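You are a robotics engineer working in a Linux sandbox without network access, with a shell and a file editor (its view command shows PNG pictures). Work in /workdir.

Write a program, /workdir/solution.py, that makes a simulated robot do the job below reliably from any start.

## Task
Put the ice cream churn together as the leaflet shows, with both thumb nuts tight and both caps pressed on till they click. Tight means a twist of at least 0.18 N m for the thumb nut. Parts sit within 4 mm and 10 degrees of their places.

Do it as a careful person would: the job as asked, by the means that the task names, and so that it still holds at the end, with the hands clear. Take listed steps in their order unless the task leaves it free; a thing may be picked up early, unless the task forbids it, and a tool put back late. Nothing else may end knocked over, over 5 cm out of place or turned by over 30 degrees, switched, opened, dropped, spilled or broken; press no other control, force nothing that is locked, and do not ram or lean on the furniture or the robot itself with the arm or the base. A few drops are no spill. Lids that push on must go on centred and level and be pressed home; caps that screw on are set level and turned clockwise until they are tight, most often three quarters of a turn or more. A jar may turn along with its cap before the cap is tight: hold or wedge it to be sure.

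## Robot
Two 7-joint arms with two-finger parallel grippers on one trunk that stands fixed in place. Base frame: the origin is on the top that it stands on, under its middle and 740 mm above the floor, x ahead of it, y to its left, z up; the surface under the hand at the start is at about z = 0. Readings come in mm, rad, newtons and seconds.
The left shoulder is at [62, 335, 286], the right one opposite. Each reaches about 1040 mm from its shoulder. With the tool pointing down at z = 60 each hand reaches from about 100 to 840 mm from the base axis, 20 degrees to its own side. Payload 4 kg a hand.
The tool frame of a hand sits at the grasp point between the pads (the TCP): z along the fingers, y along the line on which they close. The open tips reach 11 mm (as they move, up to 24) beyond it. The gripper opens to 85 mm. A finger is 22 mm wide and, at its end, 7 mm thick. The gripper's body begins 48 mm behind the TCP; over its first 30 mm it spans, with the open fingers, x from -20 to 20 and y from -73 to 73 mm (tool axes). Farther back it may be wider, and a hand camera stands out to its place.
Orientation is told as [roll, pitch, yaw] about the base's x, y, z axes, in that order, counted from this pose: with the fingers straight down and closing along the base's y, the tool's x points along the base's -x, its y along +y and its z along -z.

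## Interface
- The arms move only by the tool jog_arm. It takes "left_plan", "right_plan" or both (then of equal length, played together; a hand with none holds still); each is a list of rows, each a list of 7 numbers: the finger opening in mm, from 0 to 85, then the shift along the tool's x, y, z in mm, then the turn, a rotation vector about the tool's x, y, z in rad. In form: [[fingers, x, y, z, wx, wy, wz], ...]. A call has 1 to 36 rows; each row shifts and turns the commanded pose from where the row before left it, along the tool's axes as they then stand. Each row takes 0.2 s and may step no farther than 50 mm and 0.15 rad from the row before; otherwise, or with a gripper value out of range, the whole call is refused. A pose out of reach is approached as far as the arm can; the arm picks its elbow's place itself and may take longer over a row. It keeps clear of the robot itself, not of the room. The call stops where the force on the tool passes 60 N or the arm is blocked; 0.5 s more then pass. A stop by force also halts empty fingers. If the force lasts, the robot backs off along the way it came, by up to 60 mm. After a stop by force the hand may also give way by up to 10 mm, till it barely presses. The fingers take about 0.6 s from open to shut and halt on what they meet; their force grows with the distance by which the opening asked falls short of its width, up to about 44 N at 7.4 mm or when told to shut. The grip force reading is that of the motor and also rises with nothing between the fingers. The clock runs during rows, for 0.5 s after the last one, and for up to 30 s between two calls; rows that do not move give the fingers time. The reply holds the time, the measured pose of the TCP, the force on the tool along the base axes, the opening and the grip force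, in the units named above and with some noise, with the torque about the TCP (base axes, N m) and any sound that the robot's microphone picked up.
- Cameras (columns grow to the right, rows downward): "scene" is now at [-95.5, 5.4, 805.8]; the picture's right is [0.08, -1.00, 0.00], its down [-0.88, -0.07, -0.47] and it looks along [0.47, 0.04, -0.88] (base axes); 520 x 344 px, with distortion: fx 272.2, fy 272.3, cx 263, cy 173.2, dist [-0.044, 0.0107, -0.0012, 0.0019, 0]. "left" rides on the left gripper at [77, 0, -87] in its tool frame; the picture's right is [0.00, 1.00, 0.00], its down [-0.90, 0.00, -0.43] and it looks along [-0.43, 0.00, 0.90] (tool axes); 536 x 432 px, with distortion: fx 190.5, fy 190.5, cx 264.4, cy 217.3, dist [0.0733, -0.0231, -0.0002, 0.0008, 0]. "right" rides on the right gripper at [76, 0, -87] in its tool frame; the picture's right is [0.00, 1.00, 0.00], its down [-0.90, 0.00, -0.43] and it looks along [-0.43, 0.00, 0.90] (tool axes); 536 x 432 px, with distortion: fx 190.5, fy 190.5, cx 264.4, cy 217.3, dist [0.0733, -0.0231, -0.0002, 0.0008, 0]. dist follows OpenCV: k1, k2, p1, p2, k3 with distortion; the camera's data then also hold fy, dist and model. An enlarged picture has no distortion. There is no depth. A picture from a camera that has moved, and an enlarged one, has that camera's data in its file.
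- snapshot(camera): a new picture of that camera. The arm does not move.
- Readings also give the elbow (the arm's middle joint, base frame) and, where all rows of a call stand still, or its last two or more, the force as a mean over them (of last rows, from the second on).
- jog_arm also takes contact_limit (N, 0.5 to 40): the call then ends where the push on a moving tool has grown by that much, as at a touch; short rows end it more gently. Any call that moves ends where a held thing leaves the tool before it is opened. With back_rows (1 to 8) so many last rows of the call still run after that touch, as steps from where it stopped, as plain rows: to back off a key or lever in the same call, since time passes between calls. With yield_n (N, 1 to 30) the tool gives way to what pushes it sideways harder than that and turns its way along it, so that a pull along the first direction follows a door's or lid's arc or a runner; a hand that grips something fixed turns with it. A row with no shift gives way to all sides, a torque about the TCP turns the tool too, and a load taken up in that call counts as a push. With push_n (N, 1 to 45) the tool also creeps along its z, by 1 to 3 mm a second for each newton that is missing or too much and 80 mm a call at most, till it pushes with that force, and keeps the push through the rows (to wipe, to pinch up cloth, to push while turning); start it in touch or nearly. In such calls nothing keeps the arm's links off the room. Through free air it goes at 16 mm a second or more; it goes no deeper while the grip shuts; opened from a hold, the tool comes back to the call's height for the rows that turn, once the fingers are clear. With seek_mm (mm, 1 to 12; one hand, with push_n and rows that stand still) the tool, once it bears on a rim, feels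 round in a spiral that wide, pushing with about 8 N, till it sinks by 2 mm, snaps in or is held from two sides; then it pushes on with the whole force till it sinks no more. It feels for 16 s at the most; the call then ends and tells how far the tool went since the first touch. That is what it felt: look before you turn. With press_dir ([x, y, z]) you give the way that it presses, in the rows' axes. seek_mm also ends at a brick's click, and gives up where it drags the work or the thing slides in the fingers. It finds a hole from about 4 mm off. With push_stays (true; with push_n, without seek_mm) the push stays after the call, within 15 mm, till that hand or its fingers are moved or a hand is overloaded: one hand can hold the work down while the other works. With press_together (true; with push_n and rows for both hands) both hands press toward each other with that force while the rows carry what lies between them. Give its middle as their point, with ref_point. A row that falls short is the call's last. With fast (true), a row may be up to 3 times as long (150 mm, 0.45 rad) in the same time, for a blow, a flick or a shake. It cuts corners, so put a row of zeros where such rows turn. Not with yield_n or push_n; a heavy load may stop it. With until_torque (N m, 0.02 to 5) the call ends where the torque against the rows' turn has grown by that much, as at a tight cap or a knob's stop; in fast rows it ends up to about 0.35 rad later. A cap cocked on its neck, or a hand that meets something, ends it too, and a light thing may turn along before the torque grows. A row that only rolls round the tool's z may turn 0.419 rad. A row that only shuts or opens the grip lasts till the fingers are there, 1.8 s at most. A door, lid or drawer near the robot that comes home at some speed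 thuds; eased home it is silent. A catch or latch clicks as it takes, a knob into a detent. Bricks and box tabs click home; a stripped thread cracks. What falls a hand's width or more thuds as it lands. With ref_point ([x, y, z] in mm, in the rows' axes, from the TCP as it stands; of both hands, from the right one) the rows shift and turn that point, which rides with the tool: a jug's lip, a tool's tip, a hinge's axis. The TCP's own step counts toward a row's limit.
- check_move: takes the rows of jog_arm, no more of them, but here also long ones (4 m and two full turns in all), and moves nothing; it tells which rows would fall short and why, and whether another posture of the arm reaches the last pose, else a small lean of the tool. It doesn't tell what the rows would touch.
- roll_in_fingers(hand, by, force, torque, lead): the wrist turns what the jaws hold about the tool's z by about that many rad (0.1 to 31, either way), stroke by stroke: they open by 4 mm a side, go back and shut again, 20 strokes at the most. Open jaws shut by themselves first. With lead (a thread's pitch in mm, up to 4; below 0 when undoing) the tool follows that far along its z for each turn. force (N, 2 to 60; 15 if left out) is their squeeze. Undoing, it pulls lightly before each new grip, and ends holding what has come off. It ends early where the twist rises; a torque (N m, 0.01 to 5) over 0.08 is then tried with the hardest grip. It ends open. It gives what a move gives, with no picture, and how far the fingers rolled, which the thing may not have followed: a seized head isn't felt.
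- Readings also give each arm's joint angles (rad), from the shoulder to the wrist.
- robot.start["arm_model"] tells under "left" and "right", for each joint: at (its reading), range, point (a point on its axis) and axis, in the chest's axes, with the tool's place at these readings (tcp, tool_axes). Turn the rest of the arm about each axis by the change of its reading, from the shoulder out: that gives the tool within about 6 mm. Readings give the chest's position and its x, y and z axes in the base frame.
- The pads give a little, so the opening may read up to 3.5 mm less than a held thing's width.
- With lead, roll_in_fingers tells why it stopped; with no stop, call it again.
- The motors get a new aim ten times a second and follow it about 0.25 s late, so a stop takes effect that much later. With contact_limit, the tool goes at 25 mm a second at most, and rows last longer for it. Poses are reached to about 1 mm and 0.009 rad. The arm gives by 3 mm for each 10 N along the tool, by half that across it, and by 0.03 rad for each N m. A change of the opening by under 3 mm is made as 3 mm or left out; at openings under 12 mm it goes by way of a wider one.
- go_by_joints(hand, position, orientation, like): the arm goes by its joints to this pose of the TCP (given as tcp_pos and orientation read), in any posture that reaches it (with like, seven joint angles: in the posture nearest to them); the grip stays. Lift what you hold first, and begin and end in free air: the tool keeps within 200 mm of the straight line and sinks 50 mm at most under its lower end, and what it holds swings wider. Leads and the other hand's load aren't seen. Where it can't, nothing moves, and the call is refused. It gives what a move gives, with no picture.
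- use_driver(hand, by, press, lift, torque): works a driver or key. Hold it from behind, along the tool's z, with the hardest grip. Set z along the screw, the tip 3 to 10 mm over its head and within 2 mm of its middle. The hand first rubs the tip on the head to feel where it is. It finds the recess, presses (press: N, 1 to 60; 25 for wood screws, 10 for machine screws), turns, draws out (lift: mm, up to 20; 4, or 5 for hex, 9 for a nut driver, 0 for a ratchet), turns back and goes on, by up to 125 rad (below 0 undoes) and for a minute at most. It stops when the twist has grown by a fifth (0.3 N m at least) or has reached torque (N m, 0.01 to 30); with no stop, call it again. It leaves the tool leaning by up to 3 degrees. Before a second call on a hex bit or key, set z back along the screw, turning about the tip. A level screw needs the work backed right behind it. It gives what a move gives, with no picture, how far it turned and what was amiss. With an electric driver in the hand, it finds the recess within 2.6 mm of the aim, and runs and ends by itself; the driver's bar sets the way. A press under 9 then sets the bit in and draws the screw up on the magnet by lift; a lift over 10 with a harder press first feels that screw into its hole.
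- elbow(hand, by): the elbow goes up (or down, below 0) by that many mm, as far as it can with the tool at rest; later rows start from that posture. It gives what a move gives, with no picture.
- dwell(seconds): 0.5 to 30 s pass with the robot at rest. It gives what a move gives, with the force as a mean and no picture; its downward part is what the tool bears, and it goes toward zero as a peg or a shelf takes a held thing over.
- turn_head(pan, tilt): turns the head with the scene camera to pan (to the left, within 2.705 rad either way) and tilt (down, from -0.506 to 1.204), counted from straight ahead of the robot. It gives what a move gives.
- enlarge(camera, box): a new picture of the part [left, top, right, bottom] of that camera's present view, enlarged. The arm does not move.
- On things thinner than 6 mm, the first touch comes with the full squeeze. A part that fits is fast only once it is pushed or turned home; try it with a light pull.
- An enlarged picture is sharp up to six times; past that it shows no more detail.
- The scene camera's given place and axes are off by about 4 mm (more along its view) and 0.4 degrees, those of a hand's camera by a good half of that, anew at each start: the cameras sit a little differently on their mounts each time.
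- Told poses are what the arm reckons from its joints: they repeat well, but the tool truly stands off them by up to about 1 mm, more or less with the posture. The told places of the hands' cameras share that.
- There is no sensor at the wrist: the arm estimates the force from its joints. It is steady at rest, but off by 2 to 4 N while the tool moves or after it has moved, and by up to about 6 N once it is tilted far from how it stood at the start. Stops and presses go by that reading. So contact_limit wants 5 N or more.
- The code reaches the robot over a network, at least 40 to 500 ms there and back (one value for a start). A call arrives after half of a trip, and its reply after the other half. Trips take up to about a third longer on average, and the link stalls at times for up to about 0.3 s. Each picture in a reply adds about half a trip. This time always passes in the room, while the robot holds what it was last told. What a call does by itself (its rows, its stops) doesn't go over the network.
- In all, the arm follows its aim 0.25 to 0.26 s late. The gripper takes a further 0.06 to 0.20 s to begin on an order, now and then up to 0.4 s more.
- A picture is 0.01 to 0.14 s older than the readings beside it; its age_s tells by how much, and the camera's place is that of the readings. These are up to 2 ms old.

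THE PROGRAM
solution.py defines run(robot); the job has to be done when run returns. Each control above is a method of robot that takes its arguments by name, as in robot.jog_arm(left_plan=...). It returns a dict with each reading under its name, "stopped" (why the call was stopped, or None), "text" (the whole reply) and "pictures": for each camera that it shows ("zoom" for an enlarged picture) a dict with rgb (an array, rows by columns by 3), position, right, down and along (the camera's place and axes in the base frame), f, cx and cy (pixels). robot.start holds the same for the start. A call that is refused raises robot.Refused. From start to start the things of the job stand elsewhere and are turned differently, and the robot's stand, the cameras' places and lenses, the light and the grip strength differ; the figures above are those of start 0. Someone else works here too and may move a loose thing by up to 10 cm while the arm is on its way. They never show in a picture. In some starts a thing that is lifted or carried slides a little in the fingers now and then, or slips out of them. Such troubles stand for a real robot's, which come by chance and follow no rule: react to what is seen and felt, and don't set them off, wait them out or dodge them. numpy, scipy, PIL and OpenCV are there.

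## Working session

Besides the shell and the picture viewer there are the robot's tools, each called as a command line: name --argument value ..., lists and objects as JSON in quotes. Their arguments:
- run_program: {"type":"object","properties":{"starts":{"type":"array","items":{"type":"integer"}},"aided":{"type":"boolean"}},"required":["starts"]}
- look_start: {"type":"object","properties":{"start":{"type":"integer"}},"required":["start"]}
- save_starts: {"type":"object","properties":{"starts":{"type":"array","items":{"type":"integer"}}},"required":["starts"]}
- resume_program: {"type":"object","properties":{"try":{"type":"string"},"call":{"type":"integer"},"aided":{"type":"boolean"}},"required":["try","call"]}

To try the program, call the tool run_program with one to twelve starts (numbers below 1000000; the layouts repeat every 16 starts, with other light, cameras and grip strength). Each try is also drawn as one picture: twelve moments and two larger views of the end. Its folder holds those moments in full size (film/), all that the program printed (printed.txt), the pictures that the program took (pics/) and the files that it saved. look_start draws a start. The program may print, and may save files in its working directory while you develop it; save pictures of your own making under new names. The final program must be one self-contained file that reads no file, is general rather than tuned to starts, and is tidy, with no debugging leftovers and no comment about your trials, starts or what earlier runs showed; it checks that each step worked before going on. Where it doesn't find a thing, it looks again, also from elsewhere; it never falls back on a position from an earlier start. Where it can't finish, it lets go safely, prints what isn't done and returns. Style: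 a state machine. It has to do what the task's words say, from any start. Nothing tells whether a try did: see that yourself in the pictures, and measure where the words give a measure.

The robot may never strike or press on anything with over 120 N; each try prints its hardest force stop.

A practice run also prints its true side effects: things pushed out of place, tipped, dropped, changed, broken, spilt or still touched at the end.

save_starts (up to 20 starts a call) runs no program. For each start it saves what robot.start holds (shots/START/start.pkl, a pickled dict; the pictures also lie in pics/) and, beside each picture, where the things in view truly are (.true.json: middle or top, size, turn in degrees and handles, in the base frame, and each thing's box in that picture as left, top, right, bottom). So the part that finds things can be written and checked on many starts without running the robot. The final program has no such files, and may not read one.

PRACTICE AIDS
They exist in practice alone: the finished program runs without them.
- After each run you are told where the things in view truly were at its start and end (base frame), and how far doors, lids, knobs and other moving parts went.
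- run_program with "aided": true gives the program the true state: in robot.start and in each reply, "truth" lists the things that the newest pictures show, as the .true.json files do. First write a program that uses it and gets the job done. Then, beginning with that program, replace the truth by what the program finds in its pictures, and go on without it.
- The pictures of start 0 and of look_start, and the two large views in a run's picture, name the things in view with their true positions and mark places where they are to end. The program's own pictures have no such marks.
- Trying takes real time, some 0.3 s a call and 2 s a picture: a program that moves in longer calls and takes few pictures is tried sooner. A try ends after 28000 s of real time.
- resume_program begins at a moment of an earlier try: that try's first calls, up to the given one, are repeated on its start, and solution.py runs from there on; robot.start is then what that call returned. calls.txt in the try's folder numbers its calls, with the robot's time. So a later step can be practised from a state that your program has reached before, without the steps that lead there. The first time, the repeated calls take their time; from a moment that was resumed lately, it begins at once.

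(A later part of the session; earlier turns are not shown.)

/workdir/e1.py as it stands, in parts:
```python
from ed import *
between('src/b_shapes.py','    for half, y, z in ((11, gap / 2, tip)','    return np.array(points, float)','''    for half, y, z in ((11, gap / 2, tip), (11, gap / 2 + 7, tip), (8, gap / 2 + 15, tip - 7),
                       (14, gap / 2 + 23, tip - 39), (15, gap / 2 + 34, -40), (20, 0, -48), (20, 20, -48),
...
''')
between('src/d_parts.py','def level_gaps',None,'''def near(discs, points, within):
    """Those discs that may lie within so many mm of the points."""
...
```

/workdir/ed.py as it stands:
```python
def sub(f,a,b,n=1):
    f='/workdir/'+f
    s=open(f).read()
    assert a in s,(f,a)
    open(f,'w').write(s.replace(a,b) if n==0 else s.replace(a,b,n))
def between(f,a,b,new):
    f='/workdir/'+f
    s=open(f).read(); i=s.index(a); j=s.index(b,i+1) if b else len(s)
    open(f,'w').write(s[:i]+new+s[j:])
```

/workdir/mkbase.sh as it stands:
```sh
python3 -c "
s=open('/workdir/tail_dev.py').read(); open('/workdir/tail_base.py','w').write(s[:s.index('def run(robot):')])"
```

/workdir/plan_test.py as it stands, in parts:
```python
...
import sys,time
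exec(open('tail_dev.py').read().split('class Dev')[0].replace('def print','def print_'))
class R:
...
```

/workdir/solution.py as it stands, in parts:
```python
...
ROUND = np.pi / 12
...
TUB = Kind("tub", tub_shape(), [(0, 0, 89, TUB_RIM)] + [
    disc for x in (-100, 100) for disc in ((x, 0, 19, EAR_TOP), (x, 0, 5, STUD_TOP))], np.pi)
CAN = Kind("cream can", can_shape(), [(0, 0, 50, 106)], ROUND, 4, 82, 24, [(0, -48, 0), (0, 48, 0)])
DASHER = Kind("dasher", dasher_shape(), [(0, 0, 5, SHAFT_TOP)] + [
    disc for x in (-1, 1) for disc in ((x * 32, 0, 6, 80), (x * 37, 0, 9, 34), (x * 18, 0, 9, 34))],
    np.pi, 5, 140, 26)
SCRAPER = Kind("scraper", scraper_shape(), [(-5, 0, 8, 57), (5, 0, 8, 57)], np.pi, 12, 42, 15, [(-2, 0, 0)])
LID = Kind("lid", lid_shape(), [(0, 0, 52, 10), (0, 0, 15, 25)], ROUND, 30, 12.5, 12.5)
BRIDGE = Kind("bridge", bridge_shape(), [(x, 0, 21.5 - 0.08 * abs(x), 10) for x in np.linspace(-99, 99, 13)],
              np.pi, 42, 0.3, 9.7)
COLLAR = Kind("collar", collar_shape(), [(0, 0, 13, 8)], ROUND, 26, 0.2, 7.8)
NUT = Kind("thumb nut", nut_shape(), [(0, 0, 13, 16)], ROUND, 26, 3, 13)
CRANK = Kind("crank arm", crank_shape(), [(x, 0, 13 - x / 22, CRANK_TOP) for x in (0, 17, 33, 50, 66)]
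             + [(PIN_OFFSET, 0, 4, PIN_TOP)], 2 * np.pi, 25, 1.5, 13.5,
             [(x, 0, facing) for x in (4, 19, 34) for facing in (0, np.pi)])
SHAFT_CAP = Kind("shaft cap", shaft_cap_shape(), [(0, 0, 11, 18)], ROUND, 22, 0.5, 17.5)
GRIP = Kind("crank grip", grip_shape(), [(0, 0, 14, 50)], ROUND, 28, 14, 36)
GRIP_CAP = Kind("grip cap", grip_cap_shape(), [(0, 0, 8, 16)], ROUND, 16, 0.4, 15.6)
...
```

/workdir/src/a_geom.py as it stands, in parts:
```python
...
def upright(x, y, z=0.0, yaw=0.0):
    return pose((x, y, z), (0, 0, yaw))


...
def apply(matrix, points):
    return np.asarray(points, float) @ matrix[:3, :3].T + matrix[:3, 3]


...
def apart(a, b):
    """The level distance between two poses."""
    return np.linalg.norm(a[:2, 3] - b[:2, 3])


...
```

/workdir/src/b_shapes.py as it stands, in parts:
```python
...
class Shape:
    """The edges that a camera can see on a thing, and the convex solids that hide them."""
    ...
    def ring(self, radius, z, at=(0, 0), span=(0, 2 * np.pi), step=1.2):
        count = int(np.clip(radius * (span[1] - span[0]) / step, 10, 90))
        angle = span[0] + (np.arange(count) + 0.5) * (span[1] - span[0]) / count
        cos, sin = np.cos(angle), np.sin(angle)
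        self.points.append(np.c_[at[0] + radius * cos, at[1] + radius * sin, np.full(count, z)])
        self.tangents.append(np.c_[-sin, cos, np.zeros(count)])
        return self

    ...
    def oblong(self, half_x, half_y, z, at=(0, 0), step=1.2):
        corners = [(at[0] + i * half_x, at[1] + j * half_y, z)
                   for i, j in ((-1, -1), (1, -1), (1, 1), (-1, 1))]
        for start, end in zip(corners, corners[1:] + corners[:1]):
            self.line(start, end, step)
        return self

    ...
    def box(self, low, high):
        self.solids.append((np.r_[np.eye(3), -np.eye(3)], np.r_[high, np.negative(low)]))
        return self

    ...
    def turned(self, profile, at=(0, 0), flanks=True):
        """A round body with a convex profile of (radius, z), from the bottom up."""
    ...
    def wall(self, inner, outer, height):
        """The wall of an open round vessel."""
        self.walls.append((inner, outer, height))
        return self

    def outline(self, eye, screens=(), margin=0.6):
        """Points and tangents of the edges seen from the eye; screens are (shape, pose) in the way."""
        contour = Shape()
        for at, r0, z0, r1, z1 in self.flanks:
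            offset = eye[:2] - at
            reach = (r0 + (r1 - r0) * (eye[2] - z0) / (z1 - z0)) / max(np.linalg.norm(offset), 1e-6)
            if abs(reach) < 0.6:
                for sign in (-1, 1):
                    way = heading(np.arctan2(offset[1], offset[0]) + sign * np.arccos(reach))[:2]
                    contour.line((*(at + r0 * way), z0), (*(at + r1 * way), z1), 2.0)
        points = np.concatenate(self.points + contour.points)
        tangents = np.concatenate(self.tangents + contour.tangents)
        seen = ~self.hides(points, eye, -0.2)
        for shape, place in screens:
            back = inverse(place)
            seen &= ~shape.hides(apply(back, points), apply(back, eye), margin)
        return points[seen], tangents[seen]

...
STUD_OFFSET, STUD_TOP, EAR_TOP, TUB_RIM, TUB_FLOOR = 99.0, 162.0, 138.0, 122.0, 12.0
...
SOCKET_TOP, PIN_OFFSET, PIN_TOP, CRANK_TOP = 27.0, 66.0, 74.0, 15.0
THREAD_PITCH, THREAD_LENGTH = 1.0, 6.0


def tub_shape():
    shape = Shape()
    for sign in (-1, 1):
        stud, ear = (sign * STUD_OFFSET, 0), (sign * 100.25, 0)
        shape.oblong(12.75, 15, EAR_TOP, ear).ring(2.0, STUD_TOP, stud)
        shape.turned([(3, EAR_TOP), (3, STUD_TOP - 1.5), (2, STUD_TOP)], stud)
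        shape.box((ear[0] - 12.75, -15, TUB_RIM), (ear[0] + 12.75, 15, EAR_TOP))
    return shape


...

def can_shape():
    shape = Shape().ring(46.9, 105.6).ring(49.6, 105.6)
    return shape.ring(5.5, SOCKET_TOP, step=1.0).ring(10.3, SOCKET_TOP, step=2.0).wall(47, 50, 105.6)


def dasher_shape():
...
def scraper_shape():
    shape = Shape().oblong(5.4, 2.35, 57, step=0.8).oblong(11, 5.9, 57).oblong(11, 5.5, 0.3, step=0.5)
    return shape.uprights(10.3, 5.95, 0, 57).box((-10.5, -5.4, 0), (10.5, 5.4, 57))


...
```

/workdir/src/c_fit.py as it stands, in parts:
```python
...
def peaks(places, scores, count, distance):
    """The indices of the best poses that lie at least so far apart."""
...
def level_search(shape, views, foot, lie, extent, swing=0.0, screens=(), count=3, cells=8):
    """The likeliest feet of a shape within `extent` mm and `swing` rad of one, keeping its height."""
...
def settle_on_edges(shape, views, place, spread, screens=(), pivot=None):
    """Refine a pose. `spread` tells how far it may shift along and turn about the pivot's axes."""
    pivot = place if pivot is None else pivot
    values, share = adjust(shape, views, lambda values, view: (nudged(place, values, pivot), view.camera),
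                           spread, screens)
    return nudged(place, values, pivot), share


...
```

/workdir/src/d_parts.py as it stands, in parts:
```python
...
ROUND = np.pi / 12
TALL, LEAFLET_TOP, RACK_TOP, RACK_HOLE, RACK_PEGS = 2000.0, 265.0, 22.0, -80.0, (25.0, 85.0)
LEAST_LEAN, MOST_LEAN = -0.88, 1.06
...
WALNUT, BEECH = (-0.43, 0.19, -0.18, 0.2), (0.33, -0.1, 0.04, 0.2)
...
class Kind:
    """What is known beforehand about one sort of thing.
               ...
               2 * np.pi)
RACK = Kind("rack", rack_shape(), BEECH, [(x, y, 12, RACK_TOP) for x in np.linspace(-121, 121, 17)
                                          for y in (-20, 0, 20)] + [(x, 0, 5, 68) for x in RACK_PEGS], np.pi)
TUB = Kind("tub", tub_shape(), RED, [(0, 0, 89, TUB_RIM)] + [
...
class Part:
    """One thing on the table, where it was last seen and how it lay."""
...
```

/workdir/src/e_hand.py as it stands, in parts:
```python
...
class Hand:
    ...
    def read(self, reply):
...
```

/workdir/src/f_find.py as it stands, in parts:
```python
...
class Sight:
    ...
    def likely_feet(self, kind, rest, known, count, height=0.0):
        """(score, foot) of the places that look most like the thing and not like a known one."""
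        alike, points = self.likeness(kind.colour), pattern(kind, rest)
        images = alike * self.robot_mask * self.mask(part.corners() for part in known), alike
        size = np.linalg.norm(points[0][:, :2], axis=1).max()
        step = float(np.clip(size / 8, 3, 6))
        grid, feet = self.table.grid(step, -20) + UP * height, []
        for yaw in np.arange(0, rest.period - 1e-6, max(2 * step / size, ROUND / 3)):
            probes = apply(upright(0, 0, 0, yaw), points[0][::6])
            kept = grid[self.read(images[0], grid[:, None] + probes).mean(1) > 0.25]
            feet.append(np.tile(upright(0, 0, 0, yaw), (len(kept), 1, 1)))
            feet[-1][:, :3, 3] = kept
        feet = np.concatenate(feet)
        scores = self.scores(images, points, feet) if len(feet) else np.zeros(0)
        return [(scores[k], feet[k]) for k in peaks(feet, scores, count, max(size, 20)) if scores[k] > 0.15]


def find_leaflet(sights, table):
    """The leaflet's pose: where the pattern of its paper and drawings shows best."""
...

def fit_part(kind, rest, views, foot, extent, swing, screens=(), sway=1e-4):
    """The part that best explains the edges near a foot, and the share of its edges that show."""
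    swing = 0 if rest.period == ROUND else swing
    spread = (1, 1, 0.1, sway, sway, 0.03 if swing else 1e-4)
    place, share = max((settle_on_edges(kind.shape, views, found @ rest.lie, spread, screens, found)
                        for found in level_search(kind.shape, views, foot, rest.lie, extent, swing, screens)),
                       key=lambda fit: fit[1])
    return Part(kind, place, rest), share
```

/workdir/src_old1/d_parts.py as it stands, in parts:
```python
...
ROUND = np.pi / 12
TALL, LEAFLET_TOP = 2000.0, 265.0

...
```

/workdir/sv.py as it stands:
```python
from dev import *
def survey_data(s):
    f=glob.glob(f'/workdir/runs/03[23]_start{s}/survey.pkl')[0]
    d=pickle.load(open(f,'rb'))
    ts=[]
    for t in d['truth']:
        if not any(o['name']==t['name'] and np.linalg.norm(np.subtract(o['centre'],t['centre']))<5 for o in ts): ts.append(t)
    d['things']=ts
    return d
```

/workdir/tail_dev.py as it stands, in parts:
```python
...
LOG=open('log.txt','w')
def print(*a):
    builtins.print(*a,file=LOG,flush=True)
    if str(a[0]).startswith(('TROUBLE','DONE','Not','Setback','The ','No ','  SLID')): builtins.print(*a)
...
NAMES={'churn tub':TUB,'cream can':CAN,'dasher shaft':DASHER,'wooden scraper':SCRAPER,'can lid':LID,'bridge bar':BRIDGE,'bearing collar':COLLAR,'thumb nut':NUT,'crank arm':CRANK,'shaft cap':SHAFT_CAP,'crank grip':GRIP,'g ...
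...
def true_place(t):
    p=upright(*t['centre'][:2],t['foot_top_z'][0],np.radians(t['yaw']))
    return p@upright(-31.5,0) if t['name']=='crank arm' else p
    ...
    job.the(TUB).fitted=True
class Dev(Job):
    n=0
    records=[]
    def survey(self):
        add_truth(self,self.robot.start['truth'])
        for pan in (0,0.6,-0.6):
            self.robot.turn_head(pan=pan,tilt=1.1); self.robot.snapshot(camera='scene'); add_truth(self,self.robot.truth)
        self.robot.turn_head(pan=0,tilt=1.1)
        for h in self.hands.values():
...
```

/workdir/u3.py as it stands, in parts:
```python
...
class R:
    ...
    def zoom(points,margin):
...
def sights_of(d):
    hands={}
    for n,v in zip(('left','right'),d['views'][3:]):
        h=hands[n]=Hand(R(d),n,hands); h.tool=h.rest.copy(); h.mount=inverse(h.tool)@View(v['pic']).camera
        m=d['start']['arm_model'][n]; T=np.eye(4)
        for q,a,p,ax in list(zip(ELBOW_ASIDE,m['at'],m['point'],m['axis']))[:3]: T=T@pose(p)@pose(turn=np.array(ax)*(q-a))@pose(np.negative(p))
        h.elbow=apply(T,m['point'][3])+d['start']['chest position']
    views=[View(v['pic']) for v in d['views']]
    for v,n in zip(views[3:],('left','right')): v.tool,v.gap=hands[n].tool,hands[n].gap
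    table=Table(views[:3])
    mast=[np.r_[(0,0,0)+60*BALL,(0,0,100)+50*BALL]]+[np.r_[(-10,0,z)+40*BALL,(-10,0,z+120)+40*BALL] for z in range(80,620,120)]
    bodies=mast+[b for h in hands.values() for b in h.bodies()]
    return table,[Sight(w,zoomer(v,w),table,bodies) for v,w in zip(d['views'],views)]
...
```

View /workdir/m.png

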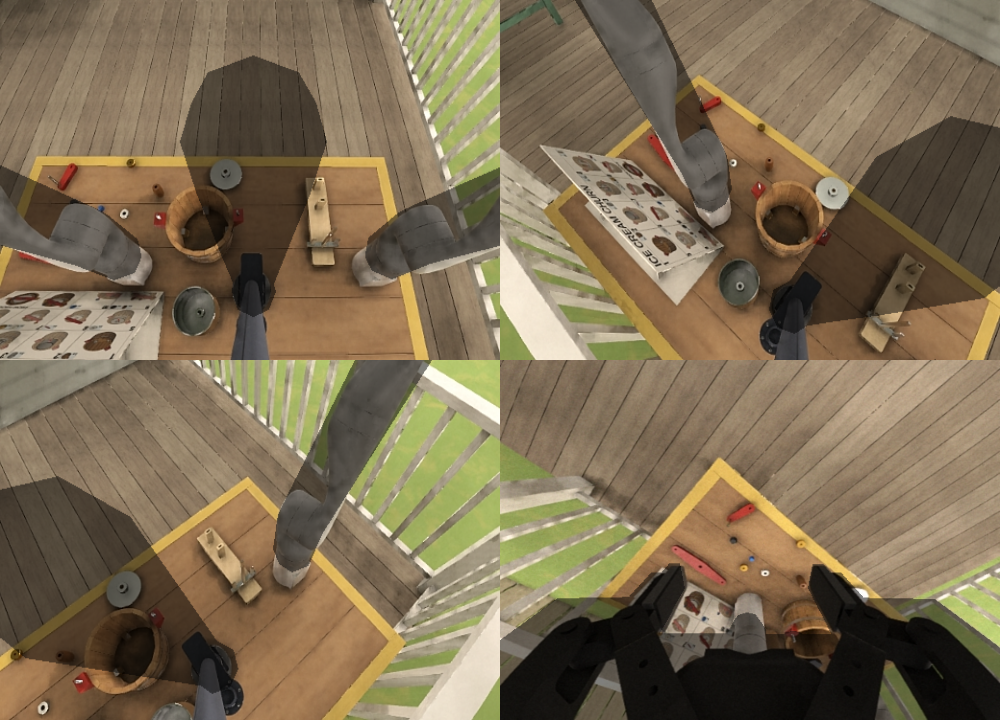

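```bash
cd /workdir && python3 - <<'E'
from ed import *
sub('u3.py',"""    mast=[np.r_[(0,0,0)+60*BALL,(0,0,100)+50*BALL]]+[np.r_[(-10,0,z)+40*BALL,(-10,0,z+120)+40*BALL] for z in range(80,620,120)]
""","""    st=[(0,0,0)+60*BALL,(-10,0,110)+40*BALL,(-10,0,350)+32*BALL,(-150,0,700)+25*BALL]; mast=[np.r_[a,b] for a,b in zip(st,st[1:])]
""")
E
cat > u4.py <<'E'
from u3 import *
exec(open('tail_dev.py').read().split('class Dev')[0].replace('def print','def print_'))
import collections
def truths(d,kind):
    return [true_place(t) for t in d['things'] if NAMES.get(t['name']) is kind]
def rack_truth(d):
    D=truths(d,DASHER)[0]; S=truths(d,SCRAPER)[0]; w=(S-D)[:2,3]; y=np.arctan2(w[1],w[0])
    return upright(*D[:2,3],0,y)@upright(80,0)
for s in map(int,sys.argv[1:]) if sys.argv[1:] else range(32,48):
    d=survey_data(s); table,sights=sights_of(d); t0=time.time()
    known=[Part(LEAFLET,find_leaflet([sights[k] for k in (0,3,4)],table)[1])]
    print('start',s)
    for kind in (TUB,RACK,CAN,LID,BRIDGE,CRANK,GRIP,NUT,COLLAR,SHAFT_CAP,GRIP_CAP):
        tr=truths(d,kind) if kind is not RACK else [rack_truth(d)]
        t1=time.time()
        props=sorted([(sc,k,f) for k,x in enumerate(sights) for sc,f in x.likely_feet(kind,kind.standing,known,3)],key=lambda p:-p[0])[:6]
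        t2=time.time(); out=[]
        for sc,k,f in props:
            z=sights[k].zoom(apply(f,kind.corners),20)
            p,sh=fit_part(kind,kind.standing,[z],f,12,0.2)
            e=min([apart(p.place,t) for t in tr],default=999); e0=min([apart(f,t) for t in tr],default=999)
            out.append(f"{'+' if e<15 else 'X'}v{k} {sc:.2f}/{sh:.2f} {e:.0f}")
        print(f'  {kind.name[:9]:9}',' | '.join(out),f'{t2-t1:.1f}s {time.time()-t2:.1f}s')
        known+=[Part(kind,t) for t in tr]
E
python3 u4.py 32 33 34 38
```

```text
start 32
  tub       +v2 0.78/0.75 2 | Xv2 0.74/0.25 146 | Xv1 0.72/0.27 161 | +v1 0.71/0.67 3 | +v0 0.69/0.79 2 | Xv0 0.69/0.32 151 1.0s 2.3s
  rack      +v0 0.75/0.70 2 | +v1 0.75/0.71 3 | +v2 0.75/0.71 1 | +v4 0.70/0.53 12 | Xv4 0.36/0.21 143 | Xv0 0.33/0.40 115 2.4s 1.1s
  cream can Xv2 0.84/0.33 309 | Xv1 0.82/0.41 316 | +v2 0.79/0.85 2 | Xv0 0.76/0.36 312 | +v0 0.75/0.88 2 | +v1 0.73/0.91 3 0.5s 0.5s
  lid       +v1 0.78/0.88 3 | +v2 0.73/0.86 1 | +v0 0.72/0.86 2 | Xv4 0.62/0.13 457 | +v3 0.57/0.39 7 | Xv1 0.51/0.20 470 0.4s 0.6s
  bridge    +v2 0.81/0.97 2 | +v1 0.73/0.96 3 | +v0 0.71/0.97 3 | Xv3 0.48/0.25 27 | Xv2 0.38/0.20 103 | Xv2 0.35/0.33 102 1.4s 1.3s
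  crank arm +v2 0.73/0.92 2 | +v1 0.68/0.87 3 | Xv0 0.66/0.42 59 | Xv2 0.62/0.48 62 | Xv1 0.59/0.45 61 | +v0 0.57/0.91 3 1.9s 1.6s
  crank gri +v2 0.77/0.88 1 | +v0 0.74/0.83 3 | +v1 0.70/0.82 3 | +v3 0.52/0.80 4 | +v1 0.50/0.83 3 | +v2 0.49/0.86 1 0.3s 0.6s
  thumb nut +v3 0.78/0.78 5 | +v2 0.77/0.88 2 | +v2 0.74/0.80 2 | +v0 0.74/0.86 3 | +v1 0.74/0.79 3 | +v0 0.70/0.82 3 0.4s 0.6s
  collar    +v3 0.91/0.93 5 | +v2 0.69/0.91 2 | Xv1 0.67/0.29 976 | Xv0 0.64/0.33 754 | Xv1 0.63/0.41 900 | +v0 0.61/0.84 3 0.4s 0.5s
  shaft cap +v4 0.52/0.77 10 | Xv2 0.49/0.34 714 | Xv1 0.45/0.32 682 | Xv2 0.45/0.32 724 | Xv1 0.42/0.47 725 | +v2 0.38/0.79 2 0.3s 0.5s
  grip cap  +v3 0.65/0.88 4 | +v4 0.46/0.81 11 | +v2 0.36/0.84 3 | +v1 0.34/0.75 4 | Xv1 0.26/0.34 1021 | Xv1 0.22/0.42 804 0.3s 0.6s
start 33
  tub       Xv2 0.75/0.33 176 | +v2 0.74/0.82 3 | Xv1 0.72/0.30 152 | Xv0 0.69/0.32 162 | +v1 0.67/0.80 5 | +v0 0.66/0.83 3 0.9s 1.8s
  rack      +v1 0.73/0.72 6 | +v0 0.71/0.75 9 | +v2 0.71/0.89 15 | +v4 0.70/0.65 11 | Xv4 0.37/0.27 143 | Xv1 0.31/0.34 145 2.3s 1.0s
  cream can +v0 0.91/0.99 5 | +v1 0.89/0.99 6 | +v2 0.89/0.96 5 | Xv2 0.85/0.28 161 | Xv0 0.85/0.32 156 | Xv1 0.83/0.29 155 0.5s 0.5s
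  lid       +v0 0.80/0.79 6 | +v1 0.80/0.79 7 | +v2 0.79/0.79 4 | Xv4 0.63/0.15 253 | Xv2 0.56/0.15 565 | Xv1 0.52/0.19 35 0.3s 0.5s
  bridge    +v2 0.78/0.96 4 | +v1 0.75/0.97 4 | +v0 0.75/0.97 1 | +v3 0.55/0.97 2 | Xv2 0.36/0.28 295 | Xv1 0.36/0.18 102 1.2s 1.2s
  crank arm +v2 0.84/0.85 4 | +v0 0.78/0.86 3 | +v1 0.75/0.83 4 | Xv2 0.71/0.33 68 | Xv0 0.67/0.35 68 | Xv1 0.59/0.33 64 1.5s 1.0s
  crank gri +v1 0.77/0.93 6 | +v2 0.70/0.93 1 | +v3 0.70/0.94 1 | +v4 0.69/0.33 7 | +v4 0.58/0.86 7 | Xv4 0.56/0.18 41 0.3s 0.5s
  thumb nut +v2 0.82/0.88 4 | +v1 0.77/0.84 4 | +v0 0.73/0.79 3 | +v2 0.65/0.92 3 | +v0 0.62/0.91 2 | +v1 0.60/0.89 6 0.3s 0.5s
  collar    +v3 0.85/0.90 1 | +v2 0.78/0.95 3 | +v0 0.68/0.85 2 | +v1 0.67/0.91 5 | Xv4 0.63/0.36 956 | Xv2 0.60/0.29 678 0.3s 0.5s
  shaft cap +v3 0.58/0.80 1 | Xv1 0.48/0.43 837 | Xv2 0.47/0.31 834 | Xv1 0.43/0.31 806 | +v2 0.41/0.81 3 | Xv2 0.40/0.30 841 0.3s 0.5s
  grip cap  +v3 0.64/0.93 2 | +v2 0.64/0.78 2 | +v1 0.37/0.82 5 | +v0 0.24/0.79 3 | Xv1 0.23/0.42 616 | Xv2 0.21/0.32 491 0.3s 0.5s
start 34
  tub       Xv0 0.67/0.45 138 | Xv1 0.66/0.43 126 | Xv2 0.66/0.33 127 | +v1 0.65/0.80 2 | +v2 0.64/0.72 4 | Xv2 0.56/0.30 231 0.8s 1.7s
  rack      +v1 0.75/0.70 4 | Xv2 0.73/0.68 26 | +v0 0.71/0.74 4 | +v4 0.67/0.70 14 | Xv4 0.36/0.29 138 | Xv0 0.32/0.29 124 2.0s 0.9s
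  cream can +v0 0.91/0.98 3 | +v1 0.90/0.99 3 | +v2 0.87/0.97 5 | Xv2 0.85/0.36 137 | Xv1 0.84/0.37 133 | Xv0 0.84/0.34 135 0.4s 0.5s
  lid       +v2 0.80/0.82 3 | +v1 0.80/0.84 4 | +v0 0.79/0.82 2 | Xv4 0.66/0.15 285 | Xv1 0.55/0.20 289 | Xv1 0.51/0.14 28 0.3s 0.5s
  bridge    +v2 0.78/0.96 5 | +v0 0.73/0.96 2 | +v1 0.71/0.96 1 | +v3 0.60/0.80 5 | Xv2 0.34/0.32 107 | Xv0 0.33/0.22 102 1.2s 1.2s
  crank arm +v2 0.59/0.85 4 | +v4 0.57/0.85 3 | Xv3 0.57/0.30 68 | Xv2 0.54/0.52 60 | +v3 0.52/0.80 8 | +v1 0.51/0.80 1 1.5s 1.0s
  crank gri +v3 0.75/0.38 13 | +v0 0.72/0.67 2 | +v1 0.67/0.74 1 | +v3 0.52/0.81 7 | +v0 0.50/0.67 1 | +v2 0.50/0.78 5 0.2s 0.5s
  thumb nut +v1 0.75/0.76 2 | +v2 0.74/0.80 5 | +v0 0.71/0.73 2 | +v3 0.67/0.80 8 | +v2 0.57/0.89 4 | +v1 0.52/0.85 2 0.3s 0.5s
  collar    +v3 0.80/0.90 7 | Xv1 0.74/0.24 918 | +v4 0.73/0.96 2 | +v2 0.69/0.86 4 | +v1 0.66/0.80 2 | Xv1 0.65/0.30 855 0.3s 0.5s
  shaft cap +v3 0.70/0.74 8 | Xv2 0.49/0.29 928 | Xv1 0.44/0.38 946 | Xv1 0.40/0.27 919 | Xv1 0.39/0.37 946 | Xv2 0.38/0.27 945 0.3s 0.4s
  grip cap  +v3 0.75/0.89 9 | +v2 0.41/0.77 3 | +v1 0.30/0.76 3 | +v0 0.25/0.81 1 | Xv1 0.24/0.34 1112 | Xv1 0.23/0.35 902 0.3s 0.5s
start 38
  tub       Xv1 0.84/0.41 408 | +v1 0.69/0.67 1 | +v0 0.68/0.69 4 | +v2 0.67/0.64 9 | Xv3 0.62/0.27 487 | Xv0 0.56/0.27 411 0.8s 1.7s
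  rack      +v0 0.77/0.74 8 | +v2 0.74/0.71 5 | +v1 0.74/0.78 10 | Xv4 0.47/0.28 41 | Xv0 0.37/0.35 148 | Xv1 0.36/0.32 126 2.0s 0.9s
  cream can +v0 0.86/0.65 8 | +v1 0.86/0.59 5 | Xv0 0.85/0.39 336 | Xv2 0.84/0.36 338 | Xv1 0.84/0.39 333 | Xv2 0.67/0.13 362 0.4s 0.5s
  lid       +v0 0.93/0.89 4 | +v1 0.92/0.88 1 | +v2 0.90/0.79 10 | Xv3 0.62/0.17 355 | Xv0 0.57/0.19 46 | Xv4 0.56/0.13 498 0.3s 0.5s
  bridge    +v1 0.50/0.49 9 | Xv1 0.39/0.24 113 | +v3 0.36/0.97 4 | Xv3 0.35/0.20 216 | Xv0 0.31/0.29 277 | Xv1 0.27/0.32 184 1.2s 1.3s
  crank arm +v3 0.85/0.91 3 | Xv3 0.67/0.43 61 | +v0 0.66/0.88 13 | Xv0 0.63/0.38 66 | +v1 0.59/0.90 6 | Xv1 0.47/0.36 65 1.6s 1.1s
  crank gri +v1 0.78/0.82 2 | +v2 0.77/0.81 13 | +v0 0.71/0.80 8 | +v3 0.68/0.77 4 | +v1 0.37/0.35 7 | Xv3 0.35/0.27 22 0.3s 0.5s
  thumb nut +v1 0.69/0.91 4 | +v3 0.67/0.83 4 | Xv2 0.63/0.89 16 | +v3 0.62/0.80 4 | +v0 0.60/0.93 10 | Xv0 0.42/0.29 295 0.4s 0.5s
  collar    +v2 0.96/0.95 14 | +v0 0.92/0.92 10 | +v1 0.84/0.88 4 | +v3 0.84/0.88 5 | Xv1 0.64/0.22 525 | Xv1 0.64/0.23 529 0.3s 0.5s
  shaft cap +v3 0.55/0.69 4 | Xv2 0.51/0.29 660 | Xv1 0.50/0.36 638 | Xv1 0.46/0.35 626 | Xv2 0.46/0.28 660 | Xv0 0.36/0.24 325 0.3s 0.5s
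  grip cap  +v3 0.73/0.82 5 | +v0 0.68/0.80 10 | Xv1 0.24/0.36 570 | Xv2 0.23/0.32 573 | Xv2 0.22/0.33 573 | Xv1 0.21/0.27 547 0.3s 0.5s
```

```bash
cd /workdir && (python3 u4.py 35 36 37 39 40 41 > a.txt & python3 u4.py 42 43 44 45 46 47 > b.txt; wait); python3 - <<'E'
import re
for l in open('/workdir/a.txt').read().split('\n')+open('/workdir/b.txt').read().split('\n'):
    if l.startswith('start'): print(l); continue
    ps=re.findall(r'([+X])v(\d) ([\d.]+)/([\d.]+) (\d+)',l)
    if not ps: continue
    good=[float(p[3]) for p in ps if int(p[4])<25]; bad=[float(p[3]) for p in ps if int(p[4])>=25]
    if max(good,default=0)<0.68 or max(bad,default=0)>0.5: print(l)
E
```

```text
start 35
  tub       Xv3 0.77/0.23 445 | +v1 0.73/0.52 10 | +v2 0.72/0.48 5 | Xv0 0.69/0.26 273 | Xv2 0.68/0.24 265 | Xv2 0.61/0.36 135 0.9s 2.1s
  cream can Xv1 0.92/0.29 166 | Xv0 0.92/0.30 165 | Xv2 0.91/0.26 162 | +v0 0.71/0.66 13 | +v1 0.69/0.37 13 | Xv4 0.63/0.13 402 0.5s 0.5s
  shaft cap Xv1 0.51/0.43 491 | Xv1 0.46/0.37 478 | Xv2 0.41/0.25 459 | Xv1 0.39/0.42 491 | Xv2 0.38/0.29 482 | Xv2 0.29/0.18 596 0.7s 0.4s
  grip cap  +v1 0.30/0.63 12 | Xv1 0.24/0.42 466 | Xv2 0.22/0.41 466 | Xv1 0.22/0.41 466 | Xv3 0.20/0.36 502 | Xv2 0.20/0.35 475 0.4s 0.5s
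start 36
start 37
  rack      Xv0 0.75/0.64 34 | Xv2 0.73/0.66 36 | Xv1 0.73/0.64 29 | Xv1 0.38/0.33 97 | Xv0 0.35/0.37 107 | Xv2 0.33/0.37 109 2.4s 1.0s
  crank arm +v2 0.25/0.66 11 | +v3 0.24/0.56 15 | Xv2 0.22/0.33 69 | Xv0 0.20/0.41 57 | +v1 0.20/0.66 7 | Xv3 0.18/0.58 48 1.9s 1.3s
start 39
  rack      Xv4 0.71/0.62 15 | +v0 0.70/0.71 2 | +v1 0.69/0.77 8 | Xv2 0.68/0.66 31 | Xv4 0.37/0.22 114 | Xv2 0.35/0.51 859 3.8s 1.1s
start 40
  collar    +v4 0.90/0.67 1 | Xv2 0.68/0.21 1155 | Xv2 0.68/0.25 866 | Xv1 0.67/0.12 875 | Xv0 0.67/0.28 868 | Xv1 0.67/0.19 972 0.4s 0.5s
start 41
  tub       +v1 0.76/0.66 11 | Xv2 0.75/0.31 124 | Xv0 0.75/0.32 135 | Xv2 0.73/0.56 15 | Xv1 0.73/0.39 139 | +v0 0.71/0.51 13 0.9s 1.9s
start 42
start 43
start 44
  rack      +v2 0.69/0.64 2 | Xv0 0.68/0.65 34 | +v4 0.63/0.55 13 | Xv1 0.57/0.65 27 | Xv4 0.36/0.27 150 | Xv2 0.31/0.21 158 2.2s 1.0s
start 45
start 46
start 47
  rack      +v2 0.79/0.53 4 | +v0 0.79/0.71 4 | Xv1 0.67/0.65 28 | +v4 0.62/0.60 10 | Xv2 0.40/0.21 147 | Xv0 0.35/0.30 147 2.3s 1.0s
```

```bash
cd /workdir && python3 - <<'E'
from u3 import *
ims=[]
for s,k in ((35,1),(37,2),(37,3),(41,1)):
    d=survey_data(s); ims.append(cv2.resize(d['views'][k]['pic']['rgb'][:,:,::-1],(620,420),interpolation=cv2.INTER_CUBIC))
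    print(s,[(t['name'],t['centre'][:2]) for t in d['things'] if t['name'] in('churn tub','crank arm','shaft cap','cream can')])
cv2.imwrite('m.png',np.vstack([np.hstack(ims[:2]),np.hstack(ims[2:])]))
E
```

```text
35 [('churn tub', [241.0, 134.0]), ('cream can', [390.0, -98.0]), ('crank arm', [548.0, 228.0]), ('shaft cap', [380.0, 49.0])]
37 [('churn tub', [222.0, 106.0]), ('cream can', [177.0, -118.0]), ('crank arm', [393.0, 36.0]), ('shaft cap', [299.0, 447.0])]
37 [('churn tub', [222.0, 106.0]), ('cream can', [177.0, -118.0]), ('crank arm', [393.0, 36.0]), ('shaft cap', [299.0, 447.0])]
41 [('churn tub', [446.0, 58.0]), ('cream can', [226.0, -7.0]), ('crank arm', [602.0, 143.0]), ('shaft cap', [474.0, 309.0])]
```

View /workdir/m.png

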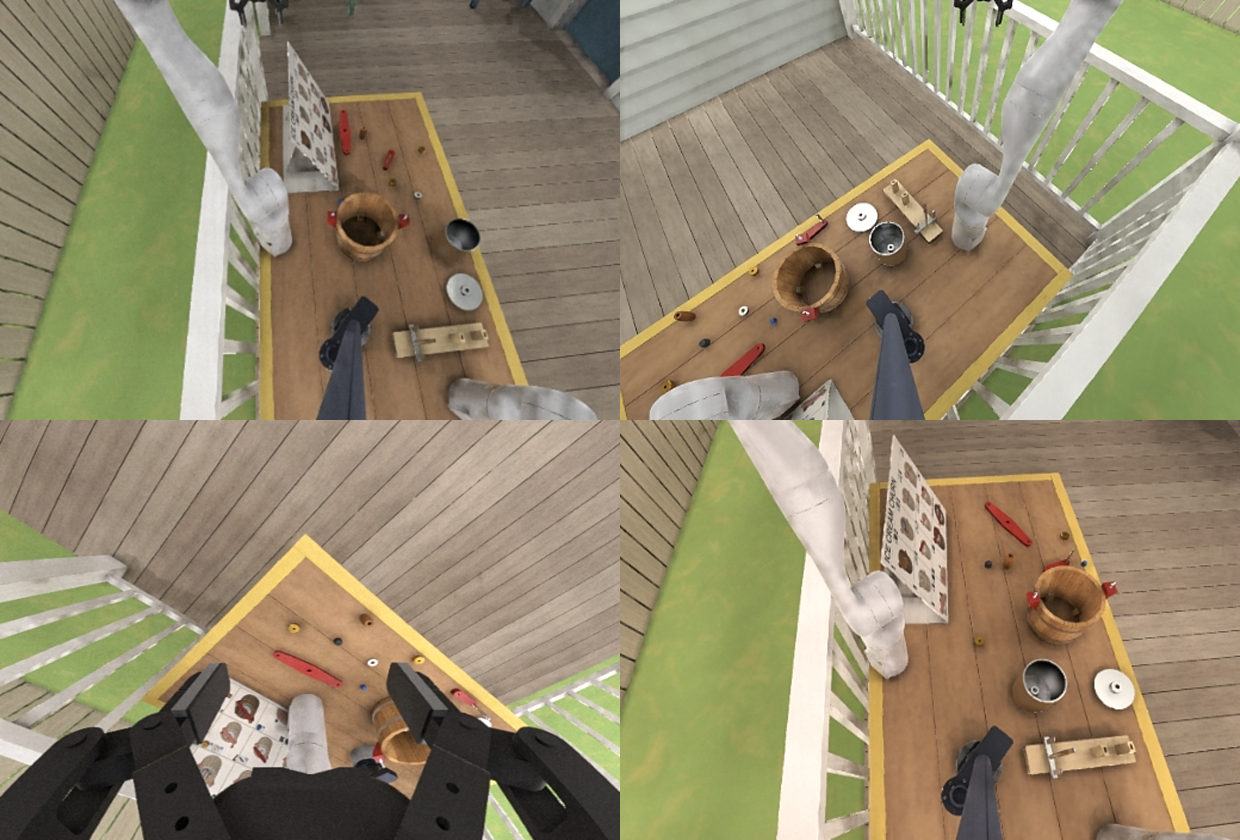

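```bash
cd /workdir && python3 - <<'E'
from ed import *
# shapes
sub('src/b_shapes.py','''    def outline(self, eye, screens=(), margin=0.6):''','''    def including(self, other, place):
        """Take in the edges of another shape that stands on this one."""
        self.points += [apply(place, points) for points in other.points]
        self.tangents += [tangents @ place[:3, :3].T for tangents in other.tangents]
        self.flanks += [(apply(place, (*at, 0))[:2], r0, z0 + place[2, 3], r1, z1 + place[2, 3])
                        for at, r0, z0, r1, z1 in other.flanks]
        return self

    def outline(self, eye, screens=(), margin=0.6):''')
between('src/b_shapes.py','def tub_shape():','def can_shape():','''def ears_shape():
    shape = Shape()
    for sign in (-1, 1):
        stud, ear = (sign * STUD_OFFSET, 0), (sign * 100.25, 0)
        shape.oblong(12.75, 15, EAR_TOP, ear).ring(2.0, STUD_TOP, stud)
        shape.turned([(3, EAR_TOP), (3, STUD_TOP - 1.5), (2, STUD_TOP)], stud)
        shape.box((ear[0] - 12.75, -15, TUB_RIM), (ear[0] + 12.75, 15, EAR_TOP))
    return shape


def tub_shape():
    return ears_shape().ring(78, TUB_RIM).ring(88, TUB_RIM).wall(78, 88, TUB_RIM)


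def rack_shape():
    shape = Shape().oblong(130, 30, RACK_TOP, (80, 0)).including(dasher_shape(), RACK_PLACES[0])
    return shape.including(scraper_shape(), RACK_PLACES[1]).including(scraper_shape(), RACK_PLACES[2])


''')
sub('src/b_shapes.py','''THREAD_PITCH, THREAD_LENGTH = 1.0, 6.0
''','''THREAD_PITCH, THREAD_LENGTH, RACK_TOP = 1.0, 6.0, 22.0
RACK_PLACES = [upright(x, 0, z, np.pi / 2) for x, z in ((0, 0), (105, RACK_TOP), (165, RACK_TOP))]
''')
sub('src/d_parts.py','TALL, LEAFLET_TOP, RACK_TOP, RACK_HOLE, RACK_PEGS = 2000.0, 265.0, 22.0, -80.0, (25.0, 85.0)','TALL, LEAFLET_TOP = 2000.0, 265.0')
sub('src/d_parts.py','''RACK = Kind("rack", rack_shape(), BEECH, [(x, y, 12, RACK_TOP) for x in np.linspace(-121, 121, 17)
                                          for y in (-20, 0, 20)] + [(x, 0, 5, 68) for x in RACK_PEGS], np.pi)''',
'''RACK = Kind("rack", rack_shape(), BEECH, [(x, y, 12, RACK_TOP) for x in np.linspace(-41, 201, 17) for y in (-20, 0, 20)]
            + [(*place[:2, 3], 4, 68) for place in RACK_PLACES[1:]], 2 * np.pi)''')
sub('src/f_find.py','peaks(feet, scores, count, max(size, 20))','peaks(feet, scores, count, np.clip(size, 20, 100))')
sub('u4.py',"return upright(*D[:2,3],0,y)@upright(80,0)","return upright(*D[:2,3],0,y)")
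sub('u4.py',"p,sh=fit_part(kind,kind.standing,[z],f,12,0.2)","p,sh=fit_part(kind,kind.standing,[z],f,*((30,0.1) if kind is RACK else (12,0.2)))")
sub('u4.py',"for kind in (TUB,RACK,CAN,LID,BRIDGE,CRANK,GRIP,NUT,COLLAR,SHAFT_CAP,GRIP_CAP):","for kind in (TUB,RACK):")
E
(python3 u4.py 32 33 34 35 36 37 38 39 > a.txt & python3 u4.py 40 41 42 43 44 45 46 47 > b.txt; wait); cat a.txt b.txt | grep -v start | cut -c1-150
```

```text
  tub       +v2 0.78/0.67 1 | Xv2 0.74/0.21 163 | Xv1 0.72/0.22 158 | +v1 0.71/0.61 3 | +v0 0.69/0.73 2 | Xv0 0.69/0.24 159 0.8s 2.8s
  rack      Xv0 0.79/0.32 152 | Xv1 0.79/0.23 145 | Xv2 0.75/0.30 157 | +v4 0.74/0.21 8 | +v2 0.71/0.65 1 | +v0 0.71/0.67 2 3.8s 4.0s
  tub       Xv2 0.75/0.24 176 | +v2 0.74/0.63 3 | Xv1 0.72/0.25 155 | Xv0 0.69/0.24 165 | +v1 0.67/0.70 5 | +v0 0.66/0.73 2 0.8s 2.7s
  rack      Xv0 0.75/0.33 148 | +v4 0.73/0.36 5 | Xv1 0.71/0.24 143 | Xv2 0.70/0.30 153 | Xv4 0.69/0.22 139 | +v0 0.68/0.75 5 4.0s 3.8s
  tub       Xv0 0.67/0.30 138 | Xv1 0.66/0.27 126 | Xv2 0.66/0.22 127 | +v1 0.65/0.67 2 | +v2 0.64/0.64 5 | Xv2 0.56/0.22 231 0.8s 2.7s
  rack      Xv1 0.76/0.22 148 | Xv2 0.75/0.29 156 | Xv0 0.74/0.28 138 | +v2 0.73/0.66 4 | +v4 0.70/0.43 6 | +v0 0.69/0.71 3 3.8s 3.8s
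  tub       Xv3 0.77/0.20 438 | +v1 0.73/0.41 10 | +v2 0.72/0.37 5 | Xv0 0.69/0.19 268 | Xv2 0.68/0.17 269 | Xv2 0.61/0.23 133 0.8s 2.7s
  rack      Xv2 0.78/0.27 147 | Xv0 0.77/0.30 143 | Xv1 0.76/0.21 133 | +v2 0.74/0.56 10 | +v0 0.70/0.58 12 | +v4 0.70/0.43 6 3.7s 3.6s
  tub       Xv1 0.75/0.23 178 | Xv2 0.70/0.18 179 | Xv0 0.68/0.21 169 | +v2 0.67/0.61 12 | +v1 0.65/0.68 11 | +v0 0.61/0.71 10 0.8s 2.6s
  rack      Xv0 0.73/0.30 155 | +v4 0.72/0.33 7 | Xv1 0.70/0.24 182 | Xv2 0.69/0.29 165 | Xv4 0.69/0.17 212 | +v0 0.66/0.72 12 4.0s 3.7s
  tub       Xv2 0.67/0.24 166 | Xv0 0.58/0.26 168 | +v2 0.52/0.69 10 | Xv1 0.46/0.21 130 | Xv1 0.45/0.14 310 | Xv2 0.45/0.17 261 0.7s 2.6s
  rack      Xv0 0.76/0.21 156 | Xv2 0.73/0.28 180 | Xv1 0.73/0.21 173 | +v0 0.68/0.68 7 | +v2 0.66/0.67 9 | +v1 0.62/0.66 5 4.1s 3.9s
  tub       Xv1 0.84/0.26 408 | +v1 0.69/0.52 1 | +v0 0.68/0.53 4 | +v2 0.67/0.44 9 | Xv3 0.62/0.18 486 | Xv0 0.56/0.20 407 0.8s 2.7s
  rack      Xv0 0.77/0.23 149 | Xv1 0.77/0.25 151 | +v2 0.74/0.48 5 | Xv2 0.74/0.26 157 | +v1 0.72/0.51 6 | +v0 0.71/0.52 2 4.0s 3.9s
  tub       +v1 0.53/0.74 1 | +v2 0.53/0.71 5 | Xv1 0.51/0.25 179 | +v0 0.48/0.73 2 | Xv2 0.46/0.24 179 | Xv0 0.44/0.25 186 0.8s 2.6s
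  rack      Xv4 0.73/0.19 185 | +v4 0.72/0.20 7 | Xv0 0.69/0.32 202 | Xv1 0.68/0.34 195 | Xv2 0.65/0.32 208 | +v0 0.64/0.79 2 6.3s 3.3s
  tub       Xv4 0.68/0.16 202 | +v1 0.66/0.49 4 | +v0 0.62/0.61 4 | +v2 0.58/0.69 3 | Xv2 0.55/0.20 127 | Xv1 0.52/0.24 129 0.8s 2.8s
  rack      Xv0 0.83/0.21 125 | +v0 0.82/0.67 2 | +v2 0.81/0.64 3 | Xv1 0.81/0.19 135 | +v1 0.79/0.60 2 | Xv2 0.77/0.21 140 4.0s 4.2s
  tub       +v1 0.76/0.55 11 | Xv2 0.75/0.23 124 | Xv0 0.75/0.25 135 | Xv2 0.73/0.46 15 | Xv1 0.73/0.29 143 | +v0 0.71/0.49 15 0.8s 2.6s
  rack      Xv0 0.77/0.28 164 | Xv2 0.77/0.23 167 | Xv1 0.76/0.27 170 | +v0 0.76/0.57 6 | +v2 0.76/0.48 8 | +v4 0.72/0.26 6 4.1s 4.0s
  tub       Xv2 0.77/0.21 265 | +v2 0.72/0.61 4 | Xv0 0.72/0.23 166 | Xv0 0.72/0.23 280 | Xv3 0.71/0.17 401 | Xv1 0.69/0.24 174 0.9s 2.7s
  rack      Xv2 0.78/0.33 170 | Xv0 0.76/0.29 161 | +v2 0.72/0.72 2 | +v0 0.69/0.66 2 | +v1 0.59/0.67 1 | Xv1 0.56/0.29 206 3.5s 3.9s
  tub       Xv1 0.78/0.22 105 | Xv2 0.78/0.19 170 | Xv0 0.75/0.22 175 | +v2 0.72/0.60 2 | +v0 0.62/0.64 1 | Xv1 0.58/0.18 195 0.8s 2.7s
  rack      +v4 0.75/0.17 5 | Xv0 0.72/0.27 152 | Xv4 0.71/0.14 194 | Xv2 0.69/0.29 169 | Xv1 0.69/0.27 202 | +v0 0.67/0.71 1 3.9s 3.7s
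  tub       Xv2 0.77/0.15 229 | Xv0 0.76/0.15 257 | Xv1 0.76/0.16 251 | +v1 0.67/0.66 5 | +v2 0.67/0.59 8 | +v0 0.66/0.63 8 0.8s 2.6s
  rack      Xv2 0.74/0.17 169 | Xv0 0.69/0.22 164 | +v2 0.69/0.63 8 | +v0 0.64/0.65 7 | Xv4 0.63/0.28 211 | +v4 0.63/0.39 8 3.7s 3.6s
  tub       Xv2 0.79/0.18 228 | Xv0 0.76/0.17 247 | Xv1 0.75/0.18 242 | Xv2 0.71/0.52 15 | +v1 0.67/0.57 5 | +v0 0.55/0.57 10 0.8s 2.6s
  rack      +v4 0.77/0.39 5 | Xv0 0.74/0.30 148 | Xv4 0.73/0.18 219 | Xv2 0.72/0.31 165 | Xv1 0.68/0.24 137 | +v2 0.67/0.68 9 3.9s 3.7s
  tub       +v2 0.82/0.62 5 | Xv1 0.80/0.21 101 | +v1 0.76/0.59 1 | Xv1 0.76/0.20 111 | +v0 0.75/0.63 3 | Xv2 0.72/0.24 110 0.8s 2.7s
  rack      Xv2 0.79/0.23 149 | Xv0 0.78/0.30 152 | +v4 0.75/0.40 6 | +v2 0.73/0.68 2 | Xv1 0.71/0.25 147 | Xv4 0.70/0.21 222 3.8s 3.9s
  tub       +v2 0.76/0.58 6 | Xv3 0.74/0.21 496 | +v1 0.70/0.50 6 | +v0 0.66/0.59 8 | Xv0 0.66/0.22 375 | Xv1 0.59/0.16 367 0.8s 2.6s
  rack      Xv2 0.86/0.19 161 | Xv0 0.78/0.22 164 | +v2 0.77/0.58 4 | +v0 0.74/0.63 4 | Xv4 0.68/0.21 203 | +v4 0.67/0.26 11 3.8s 3.5s
```

```bash
cd /workdir && python3 - <<'E'
from ed import *
between('src/f_find.py','def fit_part(',None,'''def fit_part(kind, rest, views, foot, extent, swing, screens=(), rise=0.1, sway=1e-4):
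    """The part that best explains the edges near a foot, and the share of its edges that show.

    It is sought within `extent` mm and `swing` rad, and may `rise` and `sway` by about so much.
    """
    swing = 0 if rest.period == ROUND else swing
    spread = (1, 1, rise, sway, sway, 0.03 if swing else 1e-4)
    place, share = max((settle_on_edges(kind.shape, views, found @ rest.lie, spread, screens, found)
                        for found in level_search(kind.shape, views, foot, rest.lie, extent, swing, screens)),
                       key=lambda fit: fit[1])
    return Part(kind, place, rest), share
''')
sub('u4.py',"*((30,0.1) if kind is RACK else (12,0.2)))","*((24,0.1) if kind is RACK else (12,0.2)),rise=3)")
E
(python3 u4.py 35 38 41 > a.txt & python3 u4.py 40 45 47 > b.txt; wait); cat a.txt b.txt | grep -v start | cut -c1-150
```

```text
  tub       Xv3 0.77/0.19 438 | +v1 0.73/0.65 6 | +v2 0.72/0.61 8 | Xv0 0.69/0.18 269 | Xv2 0.68/0.17 269 | Xv2 0.61/0.23 133 0.8s 2.8s
  rack      Xv2 0.78/0.28 146 | Xv0 0.77/0.31 144 | Xv1 0.76/0.28 161 | +v2 0.74/0.56 10 | +v0 0.70/0.60 10 | +v4 0.70/0.43 5 3.7s 3.9s
  tub       Xv1 0.84/0.26 405 | +v1 0.69/0.76 4 | +v0 0.68/0.52 5 | +v2 0.67/0.46 9 | Xv3 0.62/0.19 484 | Xv0 0.56/0.20 408 0.8s 2.8s
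  rack      Xv0 0.77/0.25 153 | Xv1 0.77/0.25 152 | +v2 0.74/0.63 7 | Xv2 0.74/0.26 158 | +v1 0.72/0.64 6 | +v0 0.71/0.63 5 4.0s 4.2s
  tub       +v1 0.76/0.56 10 | Xv2 0.75/0.22 124 | Xv0 0.75/0.25 135 | +v2 0.73/0.46 15 | Xv1 0.73/0.28 143 | +v0 0.71/0.51 11 0.9s 3.0s
  rack      Xv0 0.77/0.27 164 | Xv2 0.77/0.24 166 | Xv1 0.76/0.27 169 | +v0 0.76/0.67 4 | +v2 0.76/0.62 4 | +v4 0.72/0.26 7 4.2s 4.0s
  tub       Xv4 0.68/0.16 202 | +v1 0.66/0.58 2 | +v0 0.62/0.69 2 | +v2 0.58/0.73 3 | Xv2 0.55/0.19 126 | Xv1 0.52/0.24 129 0.8s 3.0s
  rack      Xv0 0.83/0.21 127 | +v0 0.82/0.65 2 | +v2 0.81/0.65 3 | Xv1 0.81/0.19 135 | +v1 0.79/0.61 1 | Xv2 0.77/0.21 140 4.1s 4.2s
  tub       Xv2 0.79/0.18 229 | Xv0 0.76/0.17 247 | Xv1 0.75/0.18 242 | +v2 0.71/0.56 14 | +v1 0.67/0.63 5 | +v0 0.55/0.64 8 0.9s 2.7s
  rack      +v4 0.77/0.39 5 | Xv0 0.74/0.29 148 | Xv4 0.73/0.22 184 | Xv2 0.72/0.31 165 | Xv1 0.68/0.24 136 | +v2 0.67/0.70 8 4.1s 4.0s
  tub       +v2 0.76/0.59 7 | Xv3 0.74/0.23 496 | +v1 0.70/0.51 6 | +v0 0.66/0.64 6 | Xv0 0.66/0.23 375 | Xv1 0.59/0.15 373 0.9s 2.9s
  rack      Xv2 0.86/0.23 160 | Xv0 0.78/0.21 165 | +v2 0.77/0.61 3 | +v0 0.74/0.65 4 | Xv4 0.68/0.25 204 | +v4 0.67/0.26 11 4.1s 3.7s
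```

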